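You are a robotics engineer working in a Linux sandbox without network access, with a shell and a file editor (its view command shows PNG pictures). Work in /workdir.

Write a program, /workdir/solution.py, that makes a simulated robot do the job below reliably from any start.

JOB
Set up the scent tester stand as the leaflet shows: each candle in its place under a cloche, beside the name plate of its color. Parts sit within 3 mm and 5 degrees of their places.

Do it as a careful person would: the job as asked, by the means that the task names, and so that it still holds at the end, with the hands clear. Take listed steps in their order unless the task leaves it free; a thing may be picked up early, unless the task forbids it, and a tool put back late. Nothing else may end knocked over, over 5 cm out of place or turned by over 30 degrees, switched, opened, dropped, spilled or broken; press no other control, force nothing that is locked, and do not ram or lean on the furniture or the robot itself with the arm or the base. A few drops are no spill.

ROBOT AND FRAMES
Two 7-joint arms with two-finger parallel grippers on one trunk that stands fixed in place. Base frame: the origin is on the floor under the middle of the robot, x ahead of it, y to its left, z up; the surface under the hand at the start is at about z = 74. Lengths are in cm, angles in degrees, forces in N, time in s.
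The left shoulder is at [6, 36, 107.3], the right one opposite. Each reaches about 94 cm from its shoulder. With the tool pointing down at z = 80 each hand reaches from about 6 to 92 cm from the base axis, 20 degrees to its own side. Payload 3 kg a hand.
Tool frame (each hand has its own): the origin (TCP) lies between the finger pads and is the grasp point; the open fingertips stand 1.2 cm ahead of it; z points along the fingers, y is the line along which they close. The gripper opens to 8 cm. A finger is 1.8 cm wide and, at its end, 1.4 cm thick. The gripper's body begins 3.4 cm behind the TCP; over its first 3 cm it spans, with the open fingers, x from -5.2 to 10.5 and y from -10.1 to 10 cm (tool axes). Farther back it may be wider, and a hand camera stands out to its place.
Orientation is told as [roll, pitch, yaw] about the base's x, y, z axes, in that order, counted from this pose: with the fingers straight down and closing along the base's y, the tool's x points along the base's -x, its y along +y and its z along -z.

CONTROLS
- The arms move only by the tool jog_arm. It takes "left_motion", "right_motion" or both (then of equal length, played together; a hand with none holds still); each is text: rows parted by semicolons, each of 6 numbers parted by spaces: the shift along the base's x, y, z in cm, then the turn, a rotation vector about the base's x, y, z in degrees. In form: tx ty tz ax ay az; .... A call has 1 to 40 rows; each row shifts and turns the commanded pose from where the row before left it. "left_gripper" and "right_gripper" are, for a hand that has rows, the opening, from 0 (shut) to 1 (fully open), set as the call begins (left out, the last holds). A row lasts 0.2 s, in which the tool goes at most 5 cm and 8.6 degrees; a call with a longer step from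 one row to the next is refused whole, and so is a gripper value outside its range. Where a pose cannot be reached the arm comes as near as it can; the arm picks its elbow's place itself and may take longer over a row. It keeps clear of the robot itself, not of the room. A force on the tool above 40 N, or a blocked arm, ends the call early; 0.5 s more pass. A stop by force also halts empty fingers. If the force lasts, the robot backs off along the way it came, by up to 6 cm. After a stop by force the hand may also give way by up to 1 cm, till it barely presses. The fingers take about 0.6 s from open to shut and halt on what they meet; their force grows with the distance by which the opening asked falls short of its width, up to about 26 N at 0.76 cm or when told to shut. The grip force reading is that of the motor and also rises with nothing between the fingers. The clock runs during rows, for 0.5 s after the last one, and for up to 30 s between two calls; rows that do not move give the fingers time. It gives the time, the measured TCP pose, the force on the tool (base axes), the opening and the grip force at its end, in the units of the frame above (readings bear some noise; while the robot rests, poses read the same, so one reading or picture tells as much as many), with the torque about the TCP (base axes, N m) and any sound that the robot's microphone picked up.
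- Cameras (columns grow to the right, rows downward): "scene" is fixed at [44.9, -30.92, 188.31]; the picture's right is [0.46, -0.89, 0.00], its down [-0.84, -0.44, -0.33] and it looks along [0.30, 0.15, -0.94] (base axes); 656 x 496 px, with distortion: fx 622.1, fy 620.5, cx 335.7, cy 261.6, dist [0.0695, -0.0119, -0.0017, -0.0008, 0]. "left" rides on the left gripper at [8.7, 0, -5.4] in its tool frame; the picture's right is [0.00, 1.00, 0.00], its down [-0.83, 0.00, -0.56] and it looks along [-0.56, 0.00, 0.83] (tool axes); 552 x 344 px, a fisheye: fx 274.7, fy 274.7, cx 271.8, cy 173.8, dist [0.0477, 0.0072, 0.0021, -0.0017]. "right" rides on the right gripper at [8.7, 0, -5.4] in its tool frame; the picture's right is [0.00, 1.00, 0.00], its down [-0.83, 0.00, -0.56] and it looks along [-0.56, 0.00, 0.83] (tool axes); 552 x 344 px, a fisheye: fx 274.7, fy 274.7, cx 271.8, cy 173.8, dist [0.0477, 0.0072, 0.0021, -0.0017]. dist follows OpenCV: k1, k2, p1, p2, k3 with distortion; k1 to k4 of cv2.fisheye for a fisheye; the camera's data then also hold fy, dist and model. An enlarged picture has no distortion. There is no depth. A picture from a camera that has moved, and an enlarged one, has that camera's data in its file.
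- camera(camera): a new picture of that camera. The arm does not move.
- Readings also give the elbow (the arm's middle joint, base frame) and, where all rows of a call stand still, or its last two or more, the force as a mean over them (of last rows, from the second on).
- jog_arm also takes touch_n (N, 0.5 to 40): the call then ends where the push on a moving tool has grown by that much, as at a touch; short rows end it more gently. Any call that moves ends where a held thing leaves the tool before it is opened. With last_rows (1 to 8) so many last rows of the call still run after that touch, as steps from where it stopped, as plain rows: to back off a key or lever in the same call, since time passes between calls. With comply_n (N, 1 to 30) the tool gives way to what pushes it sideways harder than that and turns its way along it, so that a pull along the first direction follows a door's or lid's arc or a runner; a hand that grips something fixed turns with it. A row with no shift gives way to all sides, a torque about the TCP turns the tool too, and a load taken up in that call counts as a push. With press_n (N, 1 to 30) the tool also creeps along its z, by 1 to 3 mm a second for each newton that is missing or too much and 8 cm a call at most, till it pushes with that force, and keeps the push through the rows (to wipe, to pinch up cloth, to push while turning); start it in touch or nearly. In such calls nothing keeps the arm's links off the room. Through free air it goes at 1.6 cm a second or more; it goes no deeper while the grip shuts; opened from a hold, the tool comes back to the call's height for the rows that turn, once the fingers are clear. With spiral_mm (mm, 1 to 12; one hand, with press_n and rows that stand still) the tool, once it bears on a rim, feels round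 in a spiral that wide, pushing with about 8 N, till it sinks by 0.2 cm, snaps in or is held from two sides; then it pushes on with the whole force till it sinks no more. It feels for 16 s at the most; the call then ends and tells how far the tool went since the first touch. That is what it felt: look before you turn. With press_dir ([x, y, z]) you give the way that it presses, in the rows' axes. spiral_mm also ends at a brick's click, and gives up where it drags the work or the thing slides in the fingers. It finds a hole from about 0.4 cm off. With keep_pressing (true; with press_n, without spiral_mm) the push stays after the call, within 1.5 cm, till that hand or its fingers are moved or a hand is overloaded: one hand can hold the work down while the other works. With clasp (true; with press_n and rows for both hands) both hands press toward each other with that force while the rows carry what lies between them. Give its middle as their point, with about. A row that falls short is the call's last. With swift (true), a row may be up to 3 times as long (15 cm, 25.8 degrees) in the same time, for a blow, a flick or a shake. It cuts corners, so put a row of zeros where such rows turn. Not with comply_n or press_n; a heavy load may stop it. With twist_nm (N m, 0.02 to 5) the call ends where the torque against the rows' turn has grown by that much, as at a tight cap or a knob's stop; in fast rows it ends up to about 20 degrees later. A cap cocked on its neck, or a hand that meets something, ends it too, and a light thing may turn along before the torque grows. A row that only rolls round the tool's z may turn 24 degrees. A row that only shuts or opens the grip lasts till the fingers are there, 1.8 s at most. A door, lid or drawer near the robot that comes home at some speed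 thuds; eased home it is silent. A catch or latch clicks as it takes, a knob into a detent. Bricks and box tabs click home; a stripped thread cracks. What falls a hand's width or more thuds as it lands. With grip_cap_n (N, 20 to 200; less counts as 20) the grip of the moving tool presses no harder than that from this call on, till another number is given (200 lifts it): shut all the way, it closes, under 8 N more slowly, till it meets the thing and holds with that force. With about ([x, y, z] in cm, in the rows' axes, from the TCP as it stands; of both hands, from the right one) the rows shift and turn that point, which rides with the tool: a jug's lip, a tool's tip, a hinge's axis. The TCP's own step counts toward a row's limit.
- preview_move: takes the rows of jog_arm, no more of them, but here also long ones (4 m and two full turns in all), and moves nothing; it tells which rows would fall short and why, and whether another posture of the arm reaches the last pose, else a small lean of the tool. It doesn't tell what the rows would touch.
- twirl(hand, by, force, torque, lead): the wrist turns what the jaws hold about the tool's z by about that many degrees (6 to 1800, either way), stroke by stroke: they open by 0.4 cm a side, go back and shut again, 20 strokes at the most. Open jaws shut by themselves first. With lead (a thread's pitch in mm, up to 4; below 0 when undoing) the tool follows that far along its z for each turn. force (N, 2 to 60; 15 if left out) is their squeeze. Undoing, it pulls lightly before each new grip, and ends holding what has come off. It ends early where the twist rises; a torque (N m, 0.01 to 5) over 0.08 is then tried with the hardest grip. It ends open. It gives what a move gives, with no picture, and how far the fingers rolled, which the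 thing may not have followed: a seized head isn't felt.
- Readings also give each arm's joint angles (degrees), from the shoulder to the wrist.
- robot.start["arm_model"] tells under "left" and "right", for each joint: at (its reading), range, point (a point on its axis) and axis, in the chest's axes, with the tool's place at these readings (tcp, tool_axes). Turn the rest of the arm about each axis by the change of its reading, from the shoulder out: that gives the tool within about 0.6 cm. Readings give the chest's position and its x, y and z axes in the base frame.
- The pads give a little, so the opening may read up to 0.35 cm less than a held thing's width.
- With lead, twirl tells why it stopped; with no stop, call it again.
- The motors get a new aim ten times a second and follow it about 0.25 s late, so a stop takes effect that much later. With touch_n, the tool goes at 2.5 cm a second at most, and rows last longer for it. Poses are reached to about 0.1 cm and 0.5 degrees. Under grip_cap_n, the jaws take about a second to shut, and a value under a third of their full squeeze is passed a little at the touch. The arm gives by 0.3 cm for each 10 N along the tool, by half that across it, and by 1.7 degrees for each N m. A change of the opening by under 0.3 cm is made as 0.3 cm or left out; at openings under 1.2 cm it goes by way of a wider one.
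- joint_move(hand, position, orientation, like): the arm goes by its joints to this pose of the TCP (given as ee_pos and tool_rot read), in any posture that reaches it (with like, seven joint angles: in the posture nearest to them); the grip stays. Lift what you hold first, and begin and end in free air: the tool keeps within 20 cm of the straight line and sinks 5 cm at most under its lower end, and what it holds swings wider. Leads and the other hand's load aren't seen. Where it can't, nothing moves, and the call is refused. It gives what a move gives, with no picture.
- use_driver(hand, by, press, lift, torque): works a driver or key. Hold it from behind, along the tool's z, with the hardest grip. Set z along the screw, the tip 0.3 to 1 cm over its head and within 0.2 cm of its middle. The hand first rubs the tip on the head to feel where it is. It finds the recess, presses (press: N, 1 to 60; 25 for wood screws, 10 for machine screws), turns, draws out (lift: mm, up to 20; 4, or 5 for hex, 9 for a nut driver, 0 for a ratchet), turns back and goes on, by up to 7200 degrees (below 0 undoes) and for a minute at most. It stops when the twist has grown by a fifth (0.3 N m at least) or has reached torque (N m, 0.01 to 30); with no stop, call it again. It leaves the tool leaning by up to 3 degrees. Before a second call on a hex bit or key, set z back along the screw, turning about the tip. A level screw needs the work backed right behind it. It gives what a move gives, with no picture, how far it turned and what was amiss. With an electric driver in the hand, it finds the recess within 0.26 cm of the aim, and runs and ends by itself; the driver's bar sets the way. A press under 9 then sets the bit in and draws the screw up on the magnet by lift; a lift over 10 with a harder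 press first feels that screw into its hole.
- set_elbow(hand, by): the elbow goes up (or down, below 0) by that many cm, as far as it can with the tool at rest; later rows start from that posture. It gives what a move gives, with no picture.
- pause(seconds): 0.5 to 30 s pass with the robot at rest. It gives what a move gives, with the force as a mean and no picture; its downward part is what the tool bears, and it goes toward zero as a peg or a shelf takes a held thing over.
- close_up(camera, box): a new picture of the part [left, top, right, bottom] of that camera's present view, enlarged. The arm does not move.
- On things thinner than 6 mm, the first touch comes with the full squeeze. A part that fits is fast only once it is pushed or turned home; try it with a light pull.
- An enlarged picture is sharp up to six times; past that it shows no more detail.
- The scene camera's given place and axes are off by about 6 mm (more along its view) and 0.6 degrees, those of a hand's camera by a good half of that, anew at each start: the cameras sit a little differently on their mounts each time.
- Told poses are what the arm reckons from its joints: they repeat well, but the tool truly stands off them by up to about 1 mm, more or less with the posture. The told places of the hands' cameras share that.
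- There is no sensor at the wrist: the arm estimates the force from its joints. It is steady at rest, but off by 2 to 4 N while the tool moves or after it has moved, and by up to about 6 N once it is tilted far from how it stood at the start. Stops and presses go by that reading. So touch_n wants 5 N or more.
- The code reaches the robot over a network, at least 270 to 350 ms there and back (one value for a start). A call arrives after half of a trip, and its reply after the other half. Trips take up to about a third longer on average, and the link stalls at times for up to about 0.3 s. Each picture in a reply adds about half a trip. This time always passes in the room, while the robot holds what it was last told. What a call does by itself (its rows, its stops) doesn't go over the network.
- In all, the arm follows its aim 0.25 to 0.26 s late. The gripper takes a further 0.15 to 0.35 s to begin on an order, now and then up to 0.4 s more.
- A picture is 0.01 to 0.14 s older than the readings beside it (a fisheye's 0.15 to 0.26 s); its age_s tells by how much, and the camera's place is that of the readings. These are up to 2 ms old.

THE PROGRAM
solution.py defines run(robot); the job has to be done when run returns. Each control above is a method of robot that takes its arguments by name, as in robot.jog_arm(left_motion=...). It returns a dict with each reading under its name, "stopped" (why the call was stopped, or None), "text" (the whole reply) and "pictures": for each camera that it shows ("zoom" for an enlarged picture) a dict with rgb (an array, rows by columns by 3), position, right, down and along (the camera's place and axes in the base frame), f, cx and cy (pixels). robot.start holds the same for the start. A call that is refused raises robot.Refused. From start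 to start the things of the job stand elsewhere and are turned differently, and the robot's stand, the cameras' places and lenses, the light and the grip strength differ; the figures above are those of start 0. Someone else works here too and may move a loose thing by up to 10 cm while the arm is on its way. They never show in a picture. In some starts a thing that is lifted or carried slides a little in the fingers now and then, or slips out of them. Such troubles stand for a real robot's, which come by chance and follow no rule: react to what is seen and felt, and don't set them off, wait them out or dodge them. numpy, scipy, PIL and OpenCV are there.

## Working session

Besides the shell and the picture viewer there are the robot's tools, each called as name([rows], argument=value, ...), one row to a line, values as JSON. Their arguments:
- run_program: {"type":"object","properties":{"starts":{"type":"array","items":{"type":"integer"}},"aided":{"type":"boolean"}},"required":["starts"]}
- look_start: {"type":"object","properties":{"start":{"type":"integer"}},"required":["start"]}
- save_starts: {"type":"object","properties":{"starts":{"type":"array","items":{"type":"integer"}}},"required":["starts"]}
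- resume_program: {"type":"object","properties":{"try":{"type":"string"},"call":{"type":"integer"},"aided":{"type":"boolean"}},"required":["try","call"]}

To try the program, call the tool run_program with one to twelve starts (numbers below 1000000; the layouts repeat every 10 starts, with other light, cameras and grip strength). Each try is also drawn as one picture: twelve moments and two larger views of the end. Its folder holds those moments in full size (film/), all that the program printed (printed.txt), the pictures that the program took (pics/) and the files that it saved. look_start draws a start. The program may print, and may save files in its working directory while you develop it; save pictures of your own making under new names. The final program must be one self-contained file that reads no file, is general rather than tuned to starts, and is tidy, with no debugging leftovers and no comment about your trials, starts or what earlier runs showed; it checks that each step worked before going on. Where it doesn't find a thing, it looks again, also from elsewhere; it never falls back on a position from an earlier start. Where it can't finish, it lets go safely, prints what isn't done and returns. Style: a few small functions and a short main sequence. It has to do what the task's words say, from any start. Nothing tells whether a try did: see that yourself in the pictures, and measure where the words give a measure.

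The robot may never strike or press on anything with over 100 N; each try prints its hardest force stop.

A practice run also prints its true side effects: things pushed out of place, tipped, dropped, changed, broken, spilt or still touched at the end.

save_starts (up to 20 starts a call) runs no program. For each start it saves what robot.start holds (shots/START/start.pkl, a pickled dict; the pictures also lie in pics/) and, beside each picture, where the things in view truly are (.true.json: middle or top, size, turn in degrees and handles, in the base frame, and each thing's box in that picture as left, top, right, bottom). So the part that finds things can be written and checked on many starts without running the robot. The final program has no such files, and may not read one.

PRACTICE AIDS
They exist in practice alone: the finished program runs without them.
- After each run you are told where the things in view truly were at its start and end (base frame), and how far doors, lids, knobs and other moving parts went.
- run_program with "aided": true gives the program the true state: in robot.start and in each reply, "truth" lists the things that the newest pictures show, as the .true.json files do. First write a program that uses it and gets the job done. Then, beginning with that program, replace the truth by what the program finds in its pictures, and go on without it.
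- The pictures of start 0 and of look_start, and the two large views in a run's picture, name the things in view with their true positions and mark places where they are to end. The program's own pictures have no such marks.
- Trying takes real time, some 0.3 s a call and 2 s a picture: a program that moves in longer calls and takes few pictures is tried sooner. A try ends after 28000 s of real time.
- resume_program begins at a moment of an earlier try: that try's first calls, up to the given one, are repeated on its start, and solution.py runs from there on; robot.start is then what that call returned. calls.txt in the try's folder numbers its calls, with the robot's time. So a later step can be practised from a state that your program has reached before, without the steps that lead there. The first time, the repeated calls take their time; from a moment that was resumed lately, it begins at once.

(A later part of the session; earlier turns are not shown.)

```bash
cd /workdir && cat src/c_search.py src/d_arm.py
```

```text
# ---------------------------------------------------------------- searching the table

CELL = 0.4
GRID = np.stack(np.meshgrid(np.arange(53, 98, CELL), np.arange(-85, 65, CELL), [0.0], indexing="ij"), -1)[:, :, 0]
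TINTS = {  # log of red to green, of blue to green and of green, each against the table's grey
    "base": (0.3, -0.25, -0.6), "tier": (0.2, -0.35, 0.42), "header": (-0.07, -0.1, -0.95),
    "purple": (0.28, 0.42, -0.1), "green": (-0.3, -0.54, 0.15), "yellow": (0.18, -0.95, 0.4), "pink": (0.43, 0.04, 0.1)}
FOOT = {"side": 0.5, "header": 0.6, "plate": 0.6}  # how high these stand in their racks
LEVELS = {"base": [1.5], "tier": [1.1], "candle": [2.3], "header": [2.6, 4.6], "plate": [1.4, 4.3], "lying plate": [0.25]}
YAWS = {"base": range(0, 180, 4), "tier": range(-90, 90, 3), "side": (-96, -90, -84), "header": range(-108, -71, 6),
        "plate": range(-120, -59, 15), "lying plate": range(0, 90, 10), "lying candle": range(0, 360, 20),
        "lying cloche": range(0, 360, 20)}
ALIKE = {"base": (0, 180), "lying plate": (0, 90, 180, 270)}  # turns that only a close fit tells apart


def in_sight(view, points):
    pixels = view.project(points)
    return pixels, view.holds(pixels) & ~Solids(view.screens).hide(view.T[:3, 3], points).reshape(points.shape[:-1])


def likeness(view, tint, table):
    """For each pixel, how near its colour is to a tint."""
    logs = np.log(view.image + 4)
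    pixels, shown = in_sight(view, GRID[::3, ::3] + table * UP)
    samples = view.sample(pixels, logs)[shown]
    grey = samples[np.argsort(np.abs(samples[:, 0] - samples[:, 2]))[:len(samples) // 2]]
    miss = (logs - np.median(grey, 0)) @ [[1, 0, 0], [-1, -1, 1], [0, 1, 0]] - tint
    return np.exp(-0.5 * norm(miss / [0.1, 0.07 + 0.2 * abs(tint[1]), 0.4]) ** 2).astype(np.float32)


def colouring(plate, views, solids, level):
    """How well the views show a plate's colour on its face, beside the label."""
    points, found = apply(plate.T, list(product(np.linspace(-1.6, 1.6, 5), [0], (0.9, 1.5, 3.7)))), [0]
    for view in views:
        pixels, shown = in_sight(view, points)
        found += list(view.sample(pixels, likeness(view, TINTS[plate.colour], level))[shown & ~solids.hide(view.T[:3, 3], points)])
    return np.mean(found)


def colour_scores(model, views, level, yaws):
    """For each yaw and place, how well a part's colour fills its body and stays out of its surroundings."""
    images = [likeness(view, TINTS[model.colour or model.kind], level) for view in views]
    steps = np.arange(-45, 46) * CELL
    patch = np.stack(np.meshgrid(steps, steps, [0.0], indexing="ij"), -1)[:, :, 0]
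    scores, heights = np.zeros((len(yaws), *GRID.shape[:2])), LEVELS[posture(model.kind, model.T)]
    for height in heights:
        sights = [in_sight(view, GRID + (level + height) * UP) for view in views]
        votes = sum(view.sample(pixels, image) * shown for view, image, (pixels, shown) in zip(views, images, sights))
        votes = votes / (sum(shown for _, shown in sights) + 0.3)
        for score, yaw in zip(scores, yaws):
            away = Solids([Part(model.kind, flat(0, 0, -height, yaw) @ model.T)]).distance(patch).reshape(patch.shape[:2])
            inside, around = away < 0.2, (away > 0.5) & (away < 1.7)
            score += cv2.filter2D(votes, -1, inside / inside.sum() - around / around.sum(), borderType=0)
    return scores / len(heights)


def edge_scores(model, views, level, yaws, area):
    """For each yaw and each place in an area, how well the pictures' edges run along a part's outline."""
    scores, counts = np.zeros((2, len(yaws), *GRID.shape[:2]))
    for view in views:
        dy, dx = np.gradient(np.log(view.image + 15), axis=(0, 1))
        xx, xy, yy = (cv2.GaussianBlur(a.sum(-1), (0, 0), 0.8) for a in (dx * dx, dx * dy, dy * dy))
        grain = np.dstack([yy - xx, -2 * xy]) / (xx + yy + model.shape.faint ** 2)[..., None]
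        shown = in_sight(view, GRID + (level + 3) * UP)[1] & area
        for (k, yaw), i, j in product(enumerate(yaws), *(range(0, size, 20) for size in area.shape)):
            tile = np.s_[i:i + 20, j:j + 20]
            if shown[tile].any():
                middle = GRID[tile].mean((0, 1))
                pieces = outline(Part(model.kind, flat(*middle[:2], level, yaw) @ model.T), view.T[:3, 3])
                run = np.diff(view.project(pieces), axis=1)[:, 0]
                angle, weight = 2 * np.arctan2(run[:, 1], run[:, 0]), shown[tile] * norm(run).sum()
                found = view.sample(view.project(GRID[tile][:, :, None] - middle + pieces.mean(1)), grain)
                scores[k][tile] += weight * (found * np.c_[np.cos(angle), np.sin(angle)]).sum(-1).mean(-1)
                counts[k][tile] += weight
    return scores / (counts + 30)


def leaning(T):
    """Poses of a plate that leans on something, about where it seems to stand or lie."""
    return [above(T, 0.7) @ about((0, 0, 2), axis, angle) @ about((0, 0, 2), "y", turn)
            for axis, angle, turn in product("xz", (-24, 24), range(0, 360, 90 if lies(T) else 360))]


def search(model, views, level, others, near=None):
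    """The likeliest poses, with scores, of a part that rests like the model on the others at some level, near a point."""
    under, over = (Solids(others).distance(GRID + (level + z) * UP).reshape(GRID.shape[:2]) for z in (-0.3, 1.5))
    area = (under < 0) & (over > 1.3) & (near is None or norm((GRID - near)[..., :2]) < 14)
    name, hits = posture(model.kind, model.T), []
    yaws = YAWS.get(name, [-90])
    scores = colour_scores(model, views, level, yaws) if name in LEVELS else edge_scores(model, views, level, yaws, area)
    scores *= area
    for _ in range(2):
        k, i, j = np.unravel_index(scores.argmax(), scores.shape)
        if scores.max() > 0.15:
            hits += [(flat(*GRID[i, j, :2], level, yaws[k] + turn) @ model.T, scores.max()) for turn in ALIKE.get(name, [0])]
        scores[:, norm(GRID - GRID[i, j]) < 3] = 0
    return hits


# ---------------------------------------------------------------- the arms

SHOULDER = {"left": np.array([6, 36, 107.3]), "right": np.array([6, -36, 107.3])}
UPPER_ARM, FOREARM, SPAN = 32.66, 39.28, 71.6
CAMERA = np.array([8.7, 0, -5.4])  # in the tool's axes
GAZE = np.array([-0.42, 0, 0.907])  # the middle of the camera's view that the fingers leave free


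def aimed(place, yaw=0.0, pitch=0.0):
    """A tool pose that points down, or by the pitch away from its camera's side."""
    return pose(place, rot("yz", (-pitch, yaw)) @ DOWN)


def bearing(T):
    """A tool pose as place, lean and yaw, in which it can be blended with another without winding up the wrist."""
    x, y, z, w = Rotation.from_matrix(T[:3, :3] @ DOWN).as_quat(canonical=True)
    yaw = 2 * np.degrees(np.arctan2(z, w))
    return np.r_[T[:3, 3], Rotation.from_matrix(rot("z", -yaw) @ T[:3, :3] @ DOWN).as_rotvec(degrees=True)[:2], yaw]


def blend(A, B, shares):
    a, b = bearing(A), bearing(B)
    return [pose(c[:3], rot("z", c[5]) @ twist([0, 0, 0, *c[3:5], 0])[:3, :3] @ DOWN)
            for c in a + np.outer(shares, b - a)]


def joints(hand, T):
    """Elbow, wrist centre and the direction from it to the tool's axis, for a raised elbow."""
    z = T[:3, 2]
    forearm = unit(T[:3, 3] - 20.7 * z - SHOULDER[hand])
    for _ in range(3):
        out = unit(forearm - (forearm @ z) * z)
        wrist = T[:3, 3] - 20.7 * z - 8.8 * out
        length, line = norm(wrist - SHOULDER[hand]), unit(wrist - SHOULDER[hand])
        along = min((length ** 2 + UPPER_ARM ** 2 - FOREARM ** 2) / (2 * length), UPPER_ARM)
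        elbow = SHOULDER[hand] + along * line + np.sqrt(UPPER_ARM ** 2 - along ** 2) * unit(UP - line[2] * line)
        forearm = unit(wrist - elbow)
    return elbow, wrist, out


def wrist_turn(hand, T):
    ahead = joints(hand, T)[1] - SHOULDER[hand]
    return abs(bearing(T)[5] - np.degrees(np.arctan2(ahead[1], ahead[0])))


def reaches(hand, T, spare=0.3):
    elbow, wrist, out = joints(hand, T)
    forearm = unit(wrist - elbow)
    return (28 < norm(wrist - SHOULDER[hand]) < SPAN - spare and wrist[0] > 30 and forearm @ T[:3, 2] < 0.95
            and T[:3, 2] @ unit(UP - forearm[2] * forearm) < -0.15 and wrist_turn(hand, T) < 145)


def drawn_in(hand, T):
    """The pose, brought nearer to the shoulder if it is out of reach."""
    for _ in range(4):
        line = joints(hand, T)[1] - SHOULDER[hand]
        T = shifted(T, -max(norm(line) - SPAN, 0) * unit(line * [1, 1, 0]))
    return T


@lru_cache(None)
def gripper(gap):
    """The hand's shape for an opening, and balls (x, y, z, radius) that fill it."""
    fingers = [block((-0.9, 0.9), sorted(side * (gap / 2 + np.array(y))), z) for side in (-1, 1) for y, z in (
        ((0, 1.45), (-0.7, 1.2)), ((1, 2.1), (-1.6, -0.7)), ((1.2, 2.7), (-3.4, -1.6)))]
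    body = [block((-2.3, 2.3), (-10.2, 10.2), (-10.5, -3.4)), block((-5.3, -2.3), (-1.9, 1.9), (-8, -4.1)),
            block((7, 11.3), (-1.5, 1.5), (-8.2, -4.5)), block((2.3, 7), (-1, 1), (-9.5, -7))]
    balls = [(*box[:3] + spot, r) for boxes, r in ((fingers, 0.3), (body, 0.9)) for box in boxes for spot in product(
        *(np.linspace(r - half, half - r, int(np.ceil((half - r) / r)) + 1) for half in box[3:6]))]
    balls += [(0, 0, z, 4.7) for z in (-13, -17, -21)]
    balls += [(0, side * y, z, r) for side in (-1, 1) for y, z, r in ((7, -13, 2.8), (8, -10, 2.2))]
    return Shape(fingers + body + [drum(4.7, (-26, -10.5))]), np.array(balls)


def arm_balls(hand, T, gap):
    """Balls that fill the hand and the arm, whose forearm bulges toward the other arm."""
    elbow, wrist, out = joints(hand, T)
    fork, back = np.cross(T[:3, 2], out) * np.sign(SHOULDER[hand][1]), unit(elbow - wrist)
    links = [wrist + a * back + b * fork for a in (0, 6, 12, 18) for b in (0, 7.8)] + [wrist + 4.4 * out]
    links += [*np.linspace(wrist + 22 * back, elbow, 4), *np.linspace(elbow, SHOULDER[hand], 5)]
    balls = gripper(round(gap, 1))[1]
    return np.r_[np.c_[apply(T, balls[:, :3]), balls[:, 3]], np.c_[links, np.full(len(links), 5.4)]]


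def apart(balls, others):
    return (norm(balls[:, None, :3] - others[:, :3]) - balls[:, 3:] - others[:, 3]).min()


class Arms:
    def __init__(self, robot):
        self.robot, self.readings = robot, robot.start
        self.mount = {hand: np.eye(4) for hand in HANDS}  # from a camera's told pose to its true one
        self.lens = {hand: View(hand, robot.start["pictures"][hand]) for hand in HANDS}
        self.seat = {hand: inv(self.tool(hand)) @ self.lens[hand].told for hand in HANDS}

    def tool(self, hand):
        return pose(self.readings[f"{hand}_ee_pos"], rot("xyz", self.readings[f"{hand}_tool_rot"]) @ DOWN)

    def gap(self, hand):
        return self.readings[f"{hand}_finger_gap"]

    def balls(self, hand):
        return arm_balls(hand, self.tool(hand), self.gap(hand))

    def part(self, hand, T=None):
        return Part("hand", self.tool(hand) if T is None else T, shape=gripper(round(max(self.gap(hand), 0), 1))[0])

    def lens_at(self, hand, T):
        """A hand's view, without a new picture, for its tool at a pose."""
        self.lens[hand].T = T @ self.seat[hand] @ self.mount[hand]
        return self.lens[hand]

    def follow(self, hand, poses, gap=None, **options):
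        """Takes the tool through the poses, one a row. Tells whether it got to the last without a stop."""
        if gap is not None:
            options[f"{hand}_gripper"] = float(np.clip(gap / 8, 0, 1))
        poses = [self.tool(hand), *poses]
        rows = [" ".join(f"{v:.4f}" for v in between(A, B)) for A, B in zip(poses, poses[1:])]
        for k in range(0, len(rows), 40):
            self.readings = self.robot.jog_arm(**{f"{hand}_motion": ";".join(rows[k:k + 40])}, **options)
            if self.readings["stopped"]:
                return False
        miss = between(self.tool(hand), poses[-1])
        return norm(miss[:3]) < 0.6 and norm(miss[3:]) < 3

    def glide(self, hand, *stops, pace=3.0, **options):
        """Goes straight from stop to stop, easing in and out, by at most pace cm a row."""
        poses = [self.tool(hand)]
        for stop in stops:
            way = bearing(stop) - bearing(poses[-1])
            rows = int(1.6 * max(norm(way[:3]) / pace, (norm(way[3:5]) + abs(way[5])) / min(8, 4 * pace))) + 1
            poses += blend(poses[-1], stop, np.sin(np.linspace(0, np.pi / 2, rows + 1)[1:]) ** 2)
        return self.follow(hand, [drawn_in(hand, T) for T in poses[1:]], **options)

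    def set_gap(self, hand, gap, **options):
        self.follow(hand, [self.tool(hand)] * 7, gap, **options)
        return self.gap(hand)

    def shut(self, hand):
        self.follow(hand, [self.tool(hand)], 0)
        return self.gap(hand)

    def look(self, hand, at=None):
        """A picture from a hand, enlarged round some points if they are given."""
        screens = [self.part(each) for each in HANDS]
        if at is None:
            return View(hand, self.robot.camera(camera=hand)["pictures"][hand], self.mount[hand], screens)
        lens = self.lens_at(hand, self.tool(hand))
        pixels, size = lens.project(at), np.array(lens.image.shape[1::-1])
        low, high = np.clip(pixels.min(0) - 20, 0, size - 60), np.clip(pixels.max(0) + 20, 60, size)
        reply = self.robot.close_up(camera=hand, box=[int(v) for v in (*low, *high)])
        return View(hand, reply["pictures"]["zoom"], self.mount[hand], screens)
```

```bash
cd /workdir && cat src/e_bench.py src/f_plan.py
```

```text
# ---------------------------------------------------------------- knowing what stands where

HOME = {"left": aimed((56, 55, 108)), "right": aimed((56, -66, 108))}
STATIONS = {"left": (44, 24, 4, -15), "right": (-14, -33, -52, -71)}
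OTHER = {"left": "right", "right": "left"}
COLOURS = ("green", "purple", "pink", "yellow")

# How far a pose may be off: shifts along and turns about x, y and z.
LOOSE = np.array([0.5, 0.5, 0.03, 0.1, 0.1, 3])
RACKED = np.array([0.4, 0.4, 0.015, 0.05, 0.05, 3])
HELD = np.array([0.4, 0.1, 0.4, 1.2, 4, 1])  # in the tool's axes
CLAMPED = np.array([0.4, 0.05, 0.4, 0.2, 4, 0.25])  # the same, for a board that is held by its faces
ASKEW = np.array([0.5, 0.5, 0.4, 4, 4, 6])
FALLEN = np.array([0.5, 0.5, 0.1, 2, 2, 8])
PLACED = np.array([0.2, 0.2, 0.2, 1, 1, 1])
STAND = np.array([0.15, 0.15, 0.08, 0, 0, 0.3])
PLAY = np.array([0.03, 0.03, 0.02, 0.15, 0.15, 0.1])
MOUNT = np.array([0.3, 0.3, 0.4, 0.4, 0.4, 0.4])
SLOP = np.array([0.06, 0.06, 0.06, 0.06, 0.06, 0.06])
GONE, SEEN, SURE = 0.25, 0.35, 0.55  # shares of a part's edges that are found in pictures


class Trouble(Exception):
    """A step went wrong, and may be tried again."""


class Stuck(Exception):
    """The job can't go on."""


def viewing(target, yaw, pitch, distance):
    """The tool pose whose camera looks at a point."""
    T = aimed(target, yaw, pitch)
    return shifted(T, -T[:3, :3] @ (distance * GAZE + CAMERA))


def nearest(views, part):
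    return sorted(views, key=lambda view: norm(view.T[:3, 3] - part.T[:3, 3]))[:6]


class Bench(Arms):
    def __init__(self, robot):
        super().__init__(robot)
        self.table = 74.0
        self.parts = []  # all that has been found
        self.stand = []  # the base and the parts in place on it
        self.lost = []  # the parts that have to be looked for again
        self.load = None  # the part that a hand holds, the plan for it, and where to stand it in case of trouble

    def around(self, *without):
        return [Part("table", pose(self.table * UP))] + [part for part in self.parts if part not in without]

    def way(self, hand, T, load=None):
        """Stops on the way to a pose: up, across above everything, and down."""
        here = self.tool(hand)
        points = gripper(8.0)[1][:, :3] if load is None else apply(inv(here), load.points())
        ends = [shifted(P, max(self.table + 22.5 - min(apply(P, points)[:, 2].min(), P[2, 3] - 2), 0) * UP)
                for P in (here, T)]
        return [*ends, T]

    def travel(self, hand, T, load=None, **options):
        """Takes a hand to a pose; an empty one sees to its elbow first, and again if it swings out on the way."""
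        for _ in range(2):
            if load is None and self.askew(hand):
                self.unwind(hand)
            there = self.glide(hand, *self.way(hand, T, load), pace=4.5 if load is None else 2.5, **options)
            if load is not None or self.readings["stopped"] or not self.askew(hand):
                break
        if not there and (self.readings["stopped"] or not self.glide(hand, T) and norm(between(self.tool(hand), T)[:3]) > 2):
            raise Trouble(f"the {hand} hand was held up on its way")

    def askew(self, hand):
        return abs(self.readings[f"{hand}_joint angles"][2]) > 50

    def unwind(self, hand):
        """Gives an arm, well away from the work, the posture that it began in."""
        self.glide(hand, *self.way(hand, HOME[hand]))
        self.readings = self.robot.joint_move(hand=hand, position=HOME[hand][:3, 3].tolist(), orientation=[0, 0, 0],
                                              like=list(self.robot.start[f"{hand}_joint angles"]))

    def go_home(self, hand):
        if norm(between(self.tool(hand), HOME[hand])) > 2:
            self.travel(hand, HOME[hand])

    def visit(self, hand, T, **options):
        self.go_home(OTHER[hand])
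        self.travel(hand, drawn_in(hand, T), **options)
        return self.look(hand)

    def overview(self, near=None):
        """Pictures from a row of places over the table, or from those near a point."""
        return [self.visit(hand, aimed((58, y, 106)), gap=8) for hand in HANDS for y in STATIONS[hand]
                if near is None or abs(y - near[1]) < 30]

    def circle(self, hand, target):
        """Pictures of a point from several sides."""
        turn = 1 if hand == "right" else -1
        return [self.visit(hand, self.way(hand, viewing(target, yaw * turn, pitch, 32))[1], gap=8)
                for yaw, pitch in ((-25, -15), (25, -25), (80, -10), (30, 18))]

    def refit(self, part, views, spread=None, reach=1.2):
        """Fits a part that stands by itself, and gives the share of its edges that is seen."""
        views = nearest(views, part)
        cameras, movers = [view.T for view in views], self.stand if part in self.stand[:1] else [part]
        if spread is None:
            spread = FALLEN if lies(part.T) else RACKED if part.kind in FOOT else LOOSE
        freedoms = [(movers, spread, pose(part.T[:3, 3]))] + [([view], SLOP) for view in views]
        share = fit(freedoms, [part], views, self.around(part), reach)[part]
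        for view, T in zip(views, cameras):
            view.T = T
        return share

    def put(self, part, T):
        """Takes a part to be at a pose; the base takes along what is on it."""
        for rider in self.stand[1:] if part in self.stand[:1] else ():
            rider.T = T @ inv(part.T) @ rider.T
        part.T = T

    def likeliest(self, part, views, guesses):
        """Fits a part from guesses, each a pose, a weight and maybe a spread, and keeps the best. Gives its share."""
        best, solids = (0, 0, part.T), Solids(self.around(part))
        for T, weight, *spread in guesses:
            self.put(part, T)
            share = self.refit(part, views, *spread)
            if share > SEEN and part.kind == "plate":  # an empty slot has edges much like a plate's
                weight *= colouring(part, nearest(views, part), solids, self.table) - 0.08
            elif part.kind == "cloche":  # so has any clutter like a cloche's
                weight *= np.mean(solids.distance(part.points()) < -0.35) < 0.03
            if share > SEEN and share * weight > best[0]:
                best = (share * weight, share, part.T)
        self.put(part, best[2])
        return best[1]

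    def find(self, part, views, near=None):
        """Searches the views for a part, upright or, if it was lifted, fallen over. Gives the share of it that is seen."""
        others, hits = self.around(*self.stand if part in self.stand else [part]), []
        tops = [p for p in others if p.kind in ("base", "tier", "plate rack") and near is not None]
        levels = {self.table} | {round(p.T[2, 3] + 2 * p.shape.solids[0, 5], 1) for p in tops}
        upright = Part(part.kind, pose(FOOT.get(part.kind, 0) * UP), part.colour)
        for level in levels:
            if level == self.table or part.round:
                hits += search(upright, views, level, [p for p in others if part.round or "rack" not in p.kind], near)
            if part.route and part.kind in LYING:
                hits += search(Part(part.kind, LYING[part.kind], part.colour), views, level, others, near)
        share = self.likeliest(part, views, hits)
        if part.route and part.kind == "plate" and share:
            share = self.likeliest(part, views, [(part.T, 1)] + [(T, 0.9, ASKEW) for T in leaning(part.T)])
        return share

    def find_again(self, part):
        """Looks for a part where it stood or was bound, then round there, then from farther off, then everywhere."""
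        near, solids = part.T[:3, 3] * [1, 1, 0] + self.table * UP, Solids(self.around(part))
        views = self.circle("left" if near[1] > 0 else "right", near)
        rests = [T for T in (part.T, *part.route) if solids.distance(part.points(T)).min() < 0.4]
        guesses = [(T, 1) for T in rests] + [(T, 0.85, ASKEW) for T in rests if part.route]
        best = (0, part.T)
        for attempt in (lambda: self.likeliest(part, views, guesses), lambda: self.find(part, views, near),
                        lambda: self.find(part, views + self.overview(near), near), lambda: self.find(part, self.overview())):
            if best[0] < SURE:
                best = max(best, (attempt(), part.T), key=lambda found: found[0])
        if not best[0]:
            raise Stuck(f"the {part.name} is not to be seen")
        self.put(part, best[1])
        self.review(views, part)

    def review(self, views, *without):
        """Notes the loose parts that should be in plain sight in the views, and are not."""
        for part in self.around(*self.stand, *without):
            if part.round or part.kind == "tier":
                points, T = part.points(), part.T
                plain = [view for view in views if norm(view.T[:3, 3] - T[:3, 3]) < 38 and np.mean(
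                    in_sight(view, points)[1] & ~Solids(self.around(part)).hide(view.T[:3, 3], points + 0.05 * UP)) > 0.8]
                if plain and self.refit(part, plain) < GONE:
                    self.lost.append(part)
                part.T = T

    def add(self, part, views):
        """Finds a part for the first time; if need be with more pictures, which are added to the views."""
        for hand, y in (("right", -45), ("left", 20), ("right", -15), (None, None)):
            if self.find(part, views):
                self.parts.append(part)
                return part
            if hand:
                views += self.circle(hand, np.array([72, y, self.table + 4]))
        raise Stuck(f"no {part.name} is to be seen")

    def calibrate(self, base, views):
        """Learns from pictures of the base how the cameras sit on the hands, and how high the table is."""
        for hand in HANDS[::-1]:
            views += self.circle(hand, base.T[:3, 3])
        mine = [[view for view in views if view.hand == hand] for hand in HANDS]
        fit([([base], np.array([0.5, 0.5, 0.2, 0, 0, 1]))] + [(group, MOUNT) for group in mine], [base], views, reach=1.5)
        self.mount = {hand: inv(group[0].told) @ group[0].T for hand, group in zip(HANDS, mine)}
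        self.table = base.T[2, 3]

    def survey(self):
        """Finds the whole kit, and the racks that hold some of it."""
        views = self.overview()
        self.stand = [self.add(Part("base"), views)]
        self.calibrate(self.stand[0], views)
        for kind, colour in [("tier", None)] * 2 + list(product(["candle"], COLOURS)):
            self.add(Part(kind, colour=colour), views)
        for kind, colours in (("header", [None]), ("side", [None] * 2), ("plate", COLOURS)):
            racked = [self.add(Part(kind, colour=colour), views) for colour in colours]
            middle = np.mean([part.T for part in racked], 0)
            self.parts.append(Part(f"{kind} rack", flat(*middle[:2, 3], self.table, yaw_of(middle))))
            for part in racked:
                self.refit(part, views)
        for kind in ["cup"] + ["cloche"] * 4:
            self.add(Part(kind), views)

    def kit(self, kind, colour=None):
        return [part for part in self.parts if (part.kind, part.colour) == (kind, colour) and part not in self.stand]

    def viewpoint(self, hand, part, place, tools):
        """Where a hand best sees what the other can't of a part at a place. The other is to take these poses."""
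        worker = np.concatenate([arm_balls(OTHER[hand], T, 8) for T in tools])
        worker = worker[worker[:, 3] > 0.5][::2]
        there, solids = Part(part.kind, place), Solids(self.around())
        screens = Solids(self.around(part) + [self.part(OTHER[hand], tools[0])] + [there] * (not part.clear))
        known, options = np.eye(3) + insight(self.lens_at(OTHER[hand], tools[0]), there, screens) / 2, []
        for yaw, pitch, distance in product(range(-120, 121, 20), (10, 25, 40), (25, 33)):
            T = viewing(there.points().mean(0), yaw, pitch, distance)
            if reaches(hand, T):
                firmness = np.linalg.eigvalsh(known + insight(self.lens_at(hand, T), there, screens))
                options.append((np.log(firmness) @ [1, 0.3, 0] - distance / 50, T))
        for _, T in sorted(options, key=lambda option: -option[0]):
            stops = self.way(hand, T)
            passed = [arm_balls(hand, P, 8) for P in [T, *blend(*stops[:2], (1, 0.75, 0.5, 0.25))]]
            if all(solids.room(balls).min() > 2.5 and apart(balls[::2], worker) > 3 for balls in passed):
                return T
        raise Trouble(f"the {hand} hand has no view of the {part.name}")

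    def measure(self, part, hand, supports, spread, *pivot):
        """Fits a part at a hand, and with the other hand's help the parts of the stand that are to bear it."""
        views, freedoms, before = [self.look(hand)], [], part.T
        if supports:
            near = part.points()
            views.append(self.look(OTHER[hand], np.concatenate([near + step for step in np.r_[np.eye(3), -np.eye(3)] * 4])))
            freedoms += [(self.stand, STAND, self.stand[0].T)] + [([view], SLOP) for view in views]
            freedoms += [([support], PLAY) for support in supports if support.kind != "base"]
        fitted = [part, *supports]
        for widen in (1, 3):
            part.T = before
            shares = fit([([part], spread * widen, *pivot), *freedoms], fitted, views, self.around(*fitted), 1 + widen / 2)
            if shares[part] > SEEN:
                break
        else:
            part.T = before
            raise Trouble(f"the {part.name} is not at the {hand} hand")
        if supports and max(shares[support] for support in supports) < GONE:
            self.lost.append(self.stand[0])
            raise Trouble("the stand is not where it was")
        return shares


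# ---------------------------------------------------------------- choosing grips and places

# A hold: the tool's yaw on the part, the width between the pads, their x and y, and the height of the fingertips;
# what it costs, how far the part is let fall into its seat, and the pitches that the tool may have.
Hold = namedtuple("Hold", "yaw width x y tips cost drop pitches", defaults=(0, 0, (0, 10, -10, 18, -18, 25, -25, 30, 35)))
HOLDS = {
    "side": [Hold(90, 0.9, 0, y, 7, (1.7 - y) / 2) for y in (1.7, 0.3)],
    "tier": [Hold(0, 5.8, x, 0, 0.25, abs(x) / 5) for x in (0, -2, 2, -4, 4)],
    "header": [Hold(yaw, 0.6, 0, 0, tips, tips) for yaw in (0, 180) for tips in (1, 2.4)],
    "plate": [Hold(yaw, width, 0, 0, tips, 1.5 * tips) for yaw, width in ((0, 0.3), (180, 0.3), (90, 4.4))
              for tips in (1.1, 1.8, 2.5)] + [Hold(90, 4.4, 0, 0, 3.45, 7, 0.7)],
    "candle": [Hold(0, 3.8, 0, 0, 0.7)],
    "cloche": [Hold(0, 1.54, 0, 0, 4.9)],
    "cup": [Hold(0, 3.6, 0, 0, 1.2)],
    # The first, slanting hold on a lying plate can bring it to its slot; the others can only turn it.
    "lying plate": [Hold(90, 4.4, 0, 1.95, 0.08, 0, 0.7, [-45, -49])] + [
        Hold(yaw, 4.4 if yaw % 180 else 4, x, y, 0.08, abs(x + y)) for yaw in (0, 90, 180, 270)
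        for x, y in ((0, 0), *([(0, -1), (0, 1)] if yaw % 180 else [(-1, 0), (1, 0)]))],
    "lying candle": [Hold(yaw, 3.8, 0, 0, 0.6) for yaw in (90, 270)],
    "lying cloche": [Hold(yaw, 4.82, 0, -0.5, 1.35, pitches=(0, 18, -18, 32, -35, -57)) for yaw in (90, 270)],
}
PINCH = Hold(0, 0.6, 12.2, 0, 2.1, pitches=[0])  # on the near end of a header that is too far off for upright fingers
Plan = namedtuple("Plan", "cost hand hold gap grip start end")  # start and end are turns of the part, in its own axes


def turns(part):
    """The turns that leave a part looking the same."""
    return [flat(0, 0, 0, yaw) for yaw in range(0, 360, 15 if part.round else 180 if part.kind == "tier" else 360)]


def leans():
    """The header as it will lie between leaning pads, which press it a little to the back wall of its rack."""
    return [pose((0, 0.15, 0)) @ about((0, 0, 3.15), "x", angle) for angle in range(12, 30)]


def tilts(part):
    """A round part on the edge of its foot, from where it falls upright."""
    return [turn @ about((0, part.shape.solids[0, 3], 0), "x", -24) for turn in turns(part)]


def strain(hand, T, gap, solids):
    """What it costs to bring a hand down to a pose and up again; inf if it can't be done."""
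    if not reaches(hand, T, 0.1):
        return np.inf
    room = np.inf
    for height in (0, 1.5, 4, 8, 12):
        room = np.minimum(room, solids.room(arm_balls(hand, drawn_in(hand, above(T, height)), gap)))
        if room.min() < 0.04:
            return np.inf
    return (np.maximum(1 - room, 0) ** 2).sum() + wrist_turn(hand, T) / 300 + (not reaches(hand, T, 0.35))


def easiest(hand, T, options, grip, gap, solids):
    """Of some turns of a part at a pose, the one at which a grip costs least, and that cost."""
    costs = [strain(hand, T @ turn @ grip, gap, solids) + 30 * (1 - turn[2, 2]) for turn in options]
    return options[np.argmin(costs)], min(costs)


def takes(part, start, others):
    """The ways to take a part that stands at a pose among others, the easiest first."""
    far = part.kind == "header" and start[0, 3] > 88
    solids, found = Solids([*others, Part(part.kind, start)]), []
    holds, rest = [PINCH] if far else HOLDS[posture(part.kind, start)], resting(part.kind, start)
    for hand, (hold, pitch) in product(HANDS, [(hold, pitch) for hold in holds for pitch in hold.pitches]):
        height = hold.tips + 1.2 * np.cos(np.radians(pitch)) + 0.9 * abs(np.sin(np.radians(pitch)))
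        grip = inv(rest) @ aimed((hold.x, hold.y, height), hold.yaw, pitch)
        gap = max(hold.width + 0.8, 2.5 if far else 2)
        turn, cost = easiest(hand, start, leans() if far else turns(part), grip, gap, solids)
        if cost < np.inf:
            found.append(Plan(cost + hold.cost + abs(pitch) / 15, hand, hold, gap, grip, turn, None))
    return sorted(found, key=lambda plan: plan.cost)


def plan_move(bench, part, ways, end):
    """Of some ways to take a part, the easiest to bring it to a pose with, or None."""
    best, options = None, tilts(part) if part.round and lies(part.T) and not lies(end) else turns(part)
    for plan in ways:
        if best is None or plan.cost < best.cost:
            T = above(end, plan.hold.drop)
            turn, cost = easiest(plan.hand, T, options, plan.grip, plan.gap, Solids(bench.around(part)))
            if plan.cost + cost < (best.cost if best else np.inf):
                best = plan._replace(cost=plan.cost + cost, end=turn)
    return best


def plan_push(bench, part):
    """The hand, and its first and last pose, that push a fallen part toward where there is more room; or None."""
    others, points, options = Solids(bench.around(part)), part.points(), []
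    solids, middle = Solids(bench.around(part) + [part]), np.r_[points[:, :2].mean(0), points[:, 2].min()]
    for angle, length in product(yaw_of(part.T) + np.arange(0, 360, 30), (5, 10)):
        way = rot("z", angle)[:, 0]
        swept = points + np.linspace(0.5 * way, length * way, 10)[:, None] + 0.5 * UP
        if others.distance(swept).min() < 0.1 or swept[..., 0].min() < 58:
            continue
        gain = min(Solids(bench.around(part)[1:]).distance(middle + length * way + 5 * UP)[0], 12) - swept[-1, 0, 0] / 4
        for hand, turn, pitch in product(HANDS, range(0, 360, 90), (0, 15, -15, 30, -30)):
            T = aimed(middle - (((middle - points) @ way).max() + 2) * way, angle + turn, pitch)
            T = above(T, 1.2 * np.cos(np.radians(pitch)) + 0.9 * abs(np.sin(np.radians(pitch))))
            if T[:3, 2] @ way < 0.1 and strain(hand, above(T, 0.3), 0, solids) < np.inf:
                end = shifted(T, (length + 1) * way)
                cost = sum(strain(hand, above(P, 0.3), 0, others) for P in blend(T, end, (0, 0.5, 1)))
                options.append((cost + abs(pitch) / 30 - gain, hand, T, end))
    return min((option for option in options if option[0] < np.inf), key=lambda option: option[0], default=[None])[1:]


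def free_places(bench, part, rest, keep_off=()):
    """Poses on the table with room all round for a part that rests in some way, the nearest first."""
    middle, solids = bench.stand[0].T[1, 3], Solids([*bench.around(part)[1:], *keep_off])
    places, yaws = [], [0] if part.round and not lies(rest) else [0, 180, -90]
    for x, y, yaw in product(range(59, 80, 3), np.arange(-58, 56, 2) + middle, yaws):
        T = flat(x, y, bench.table, yaw) @ rest
        points = part.points(T)[::3]
        room = solids.distance(points).min()
        if room > 2 and points[:, 0].min() > 56 and np.abs(points[:, 1] - middle).max() < 62:
            places.append((norm(T[:2, 3] - part.T[:2, 3]) - 10 * min(room, 6), T))
    return [T for _, T in sorted(places, key=lambda place: place[0])][::4]
```

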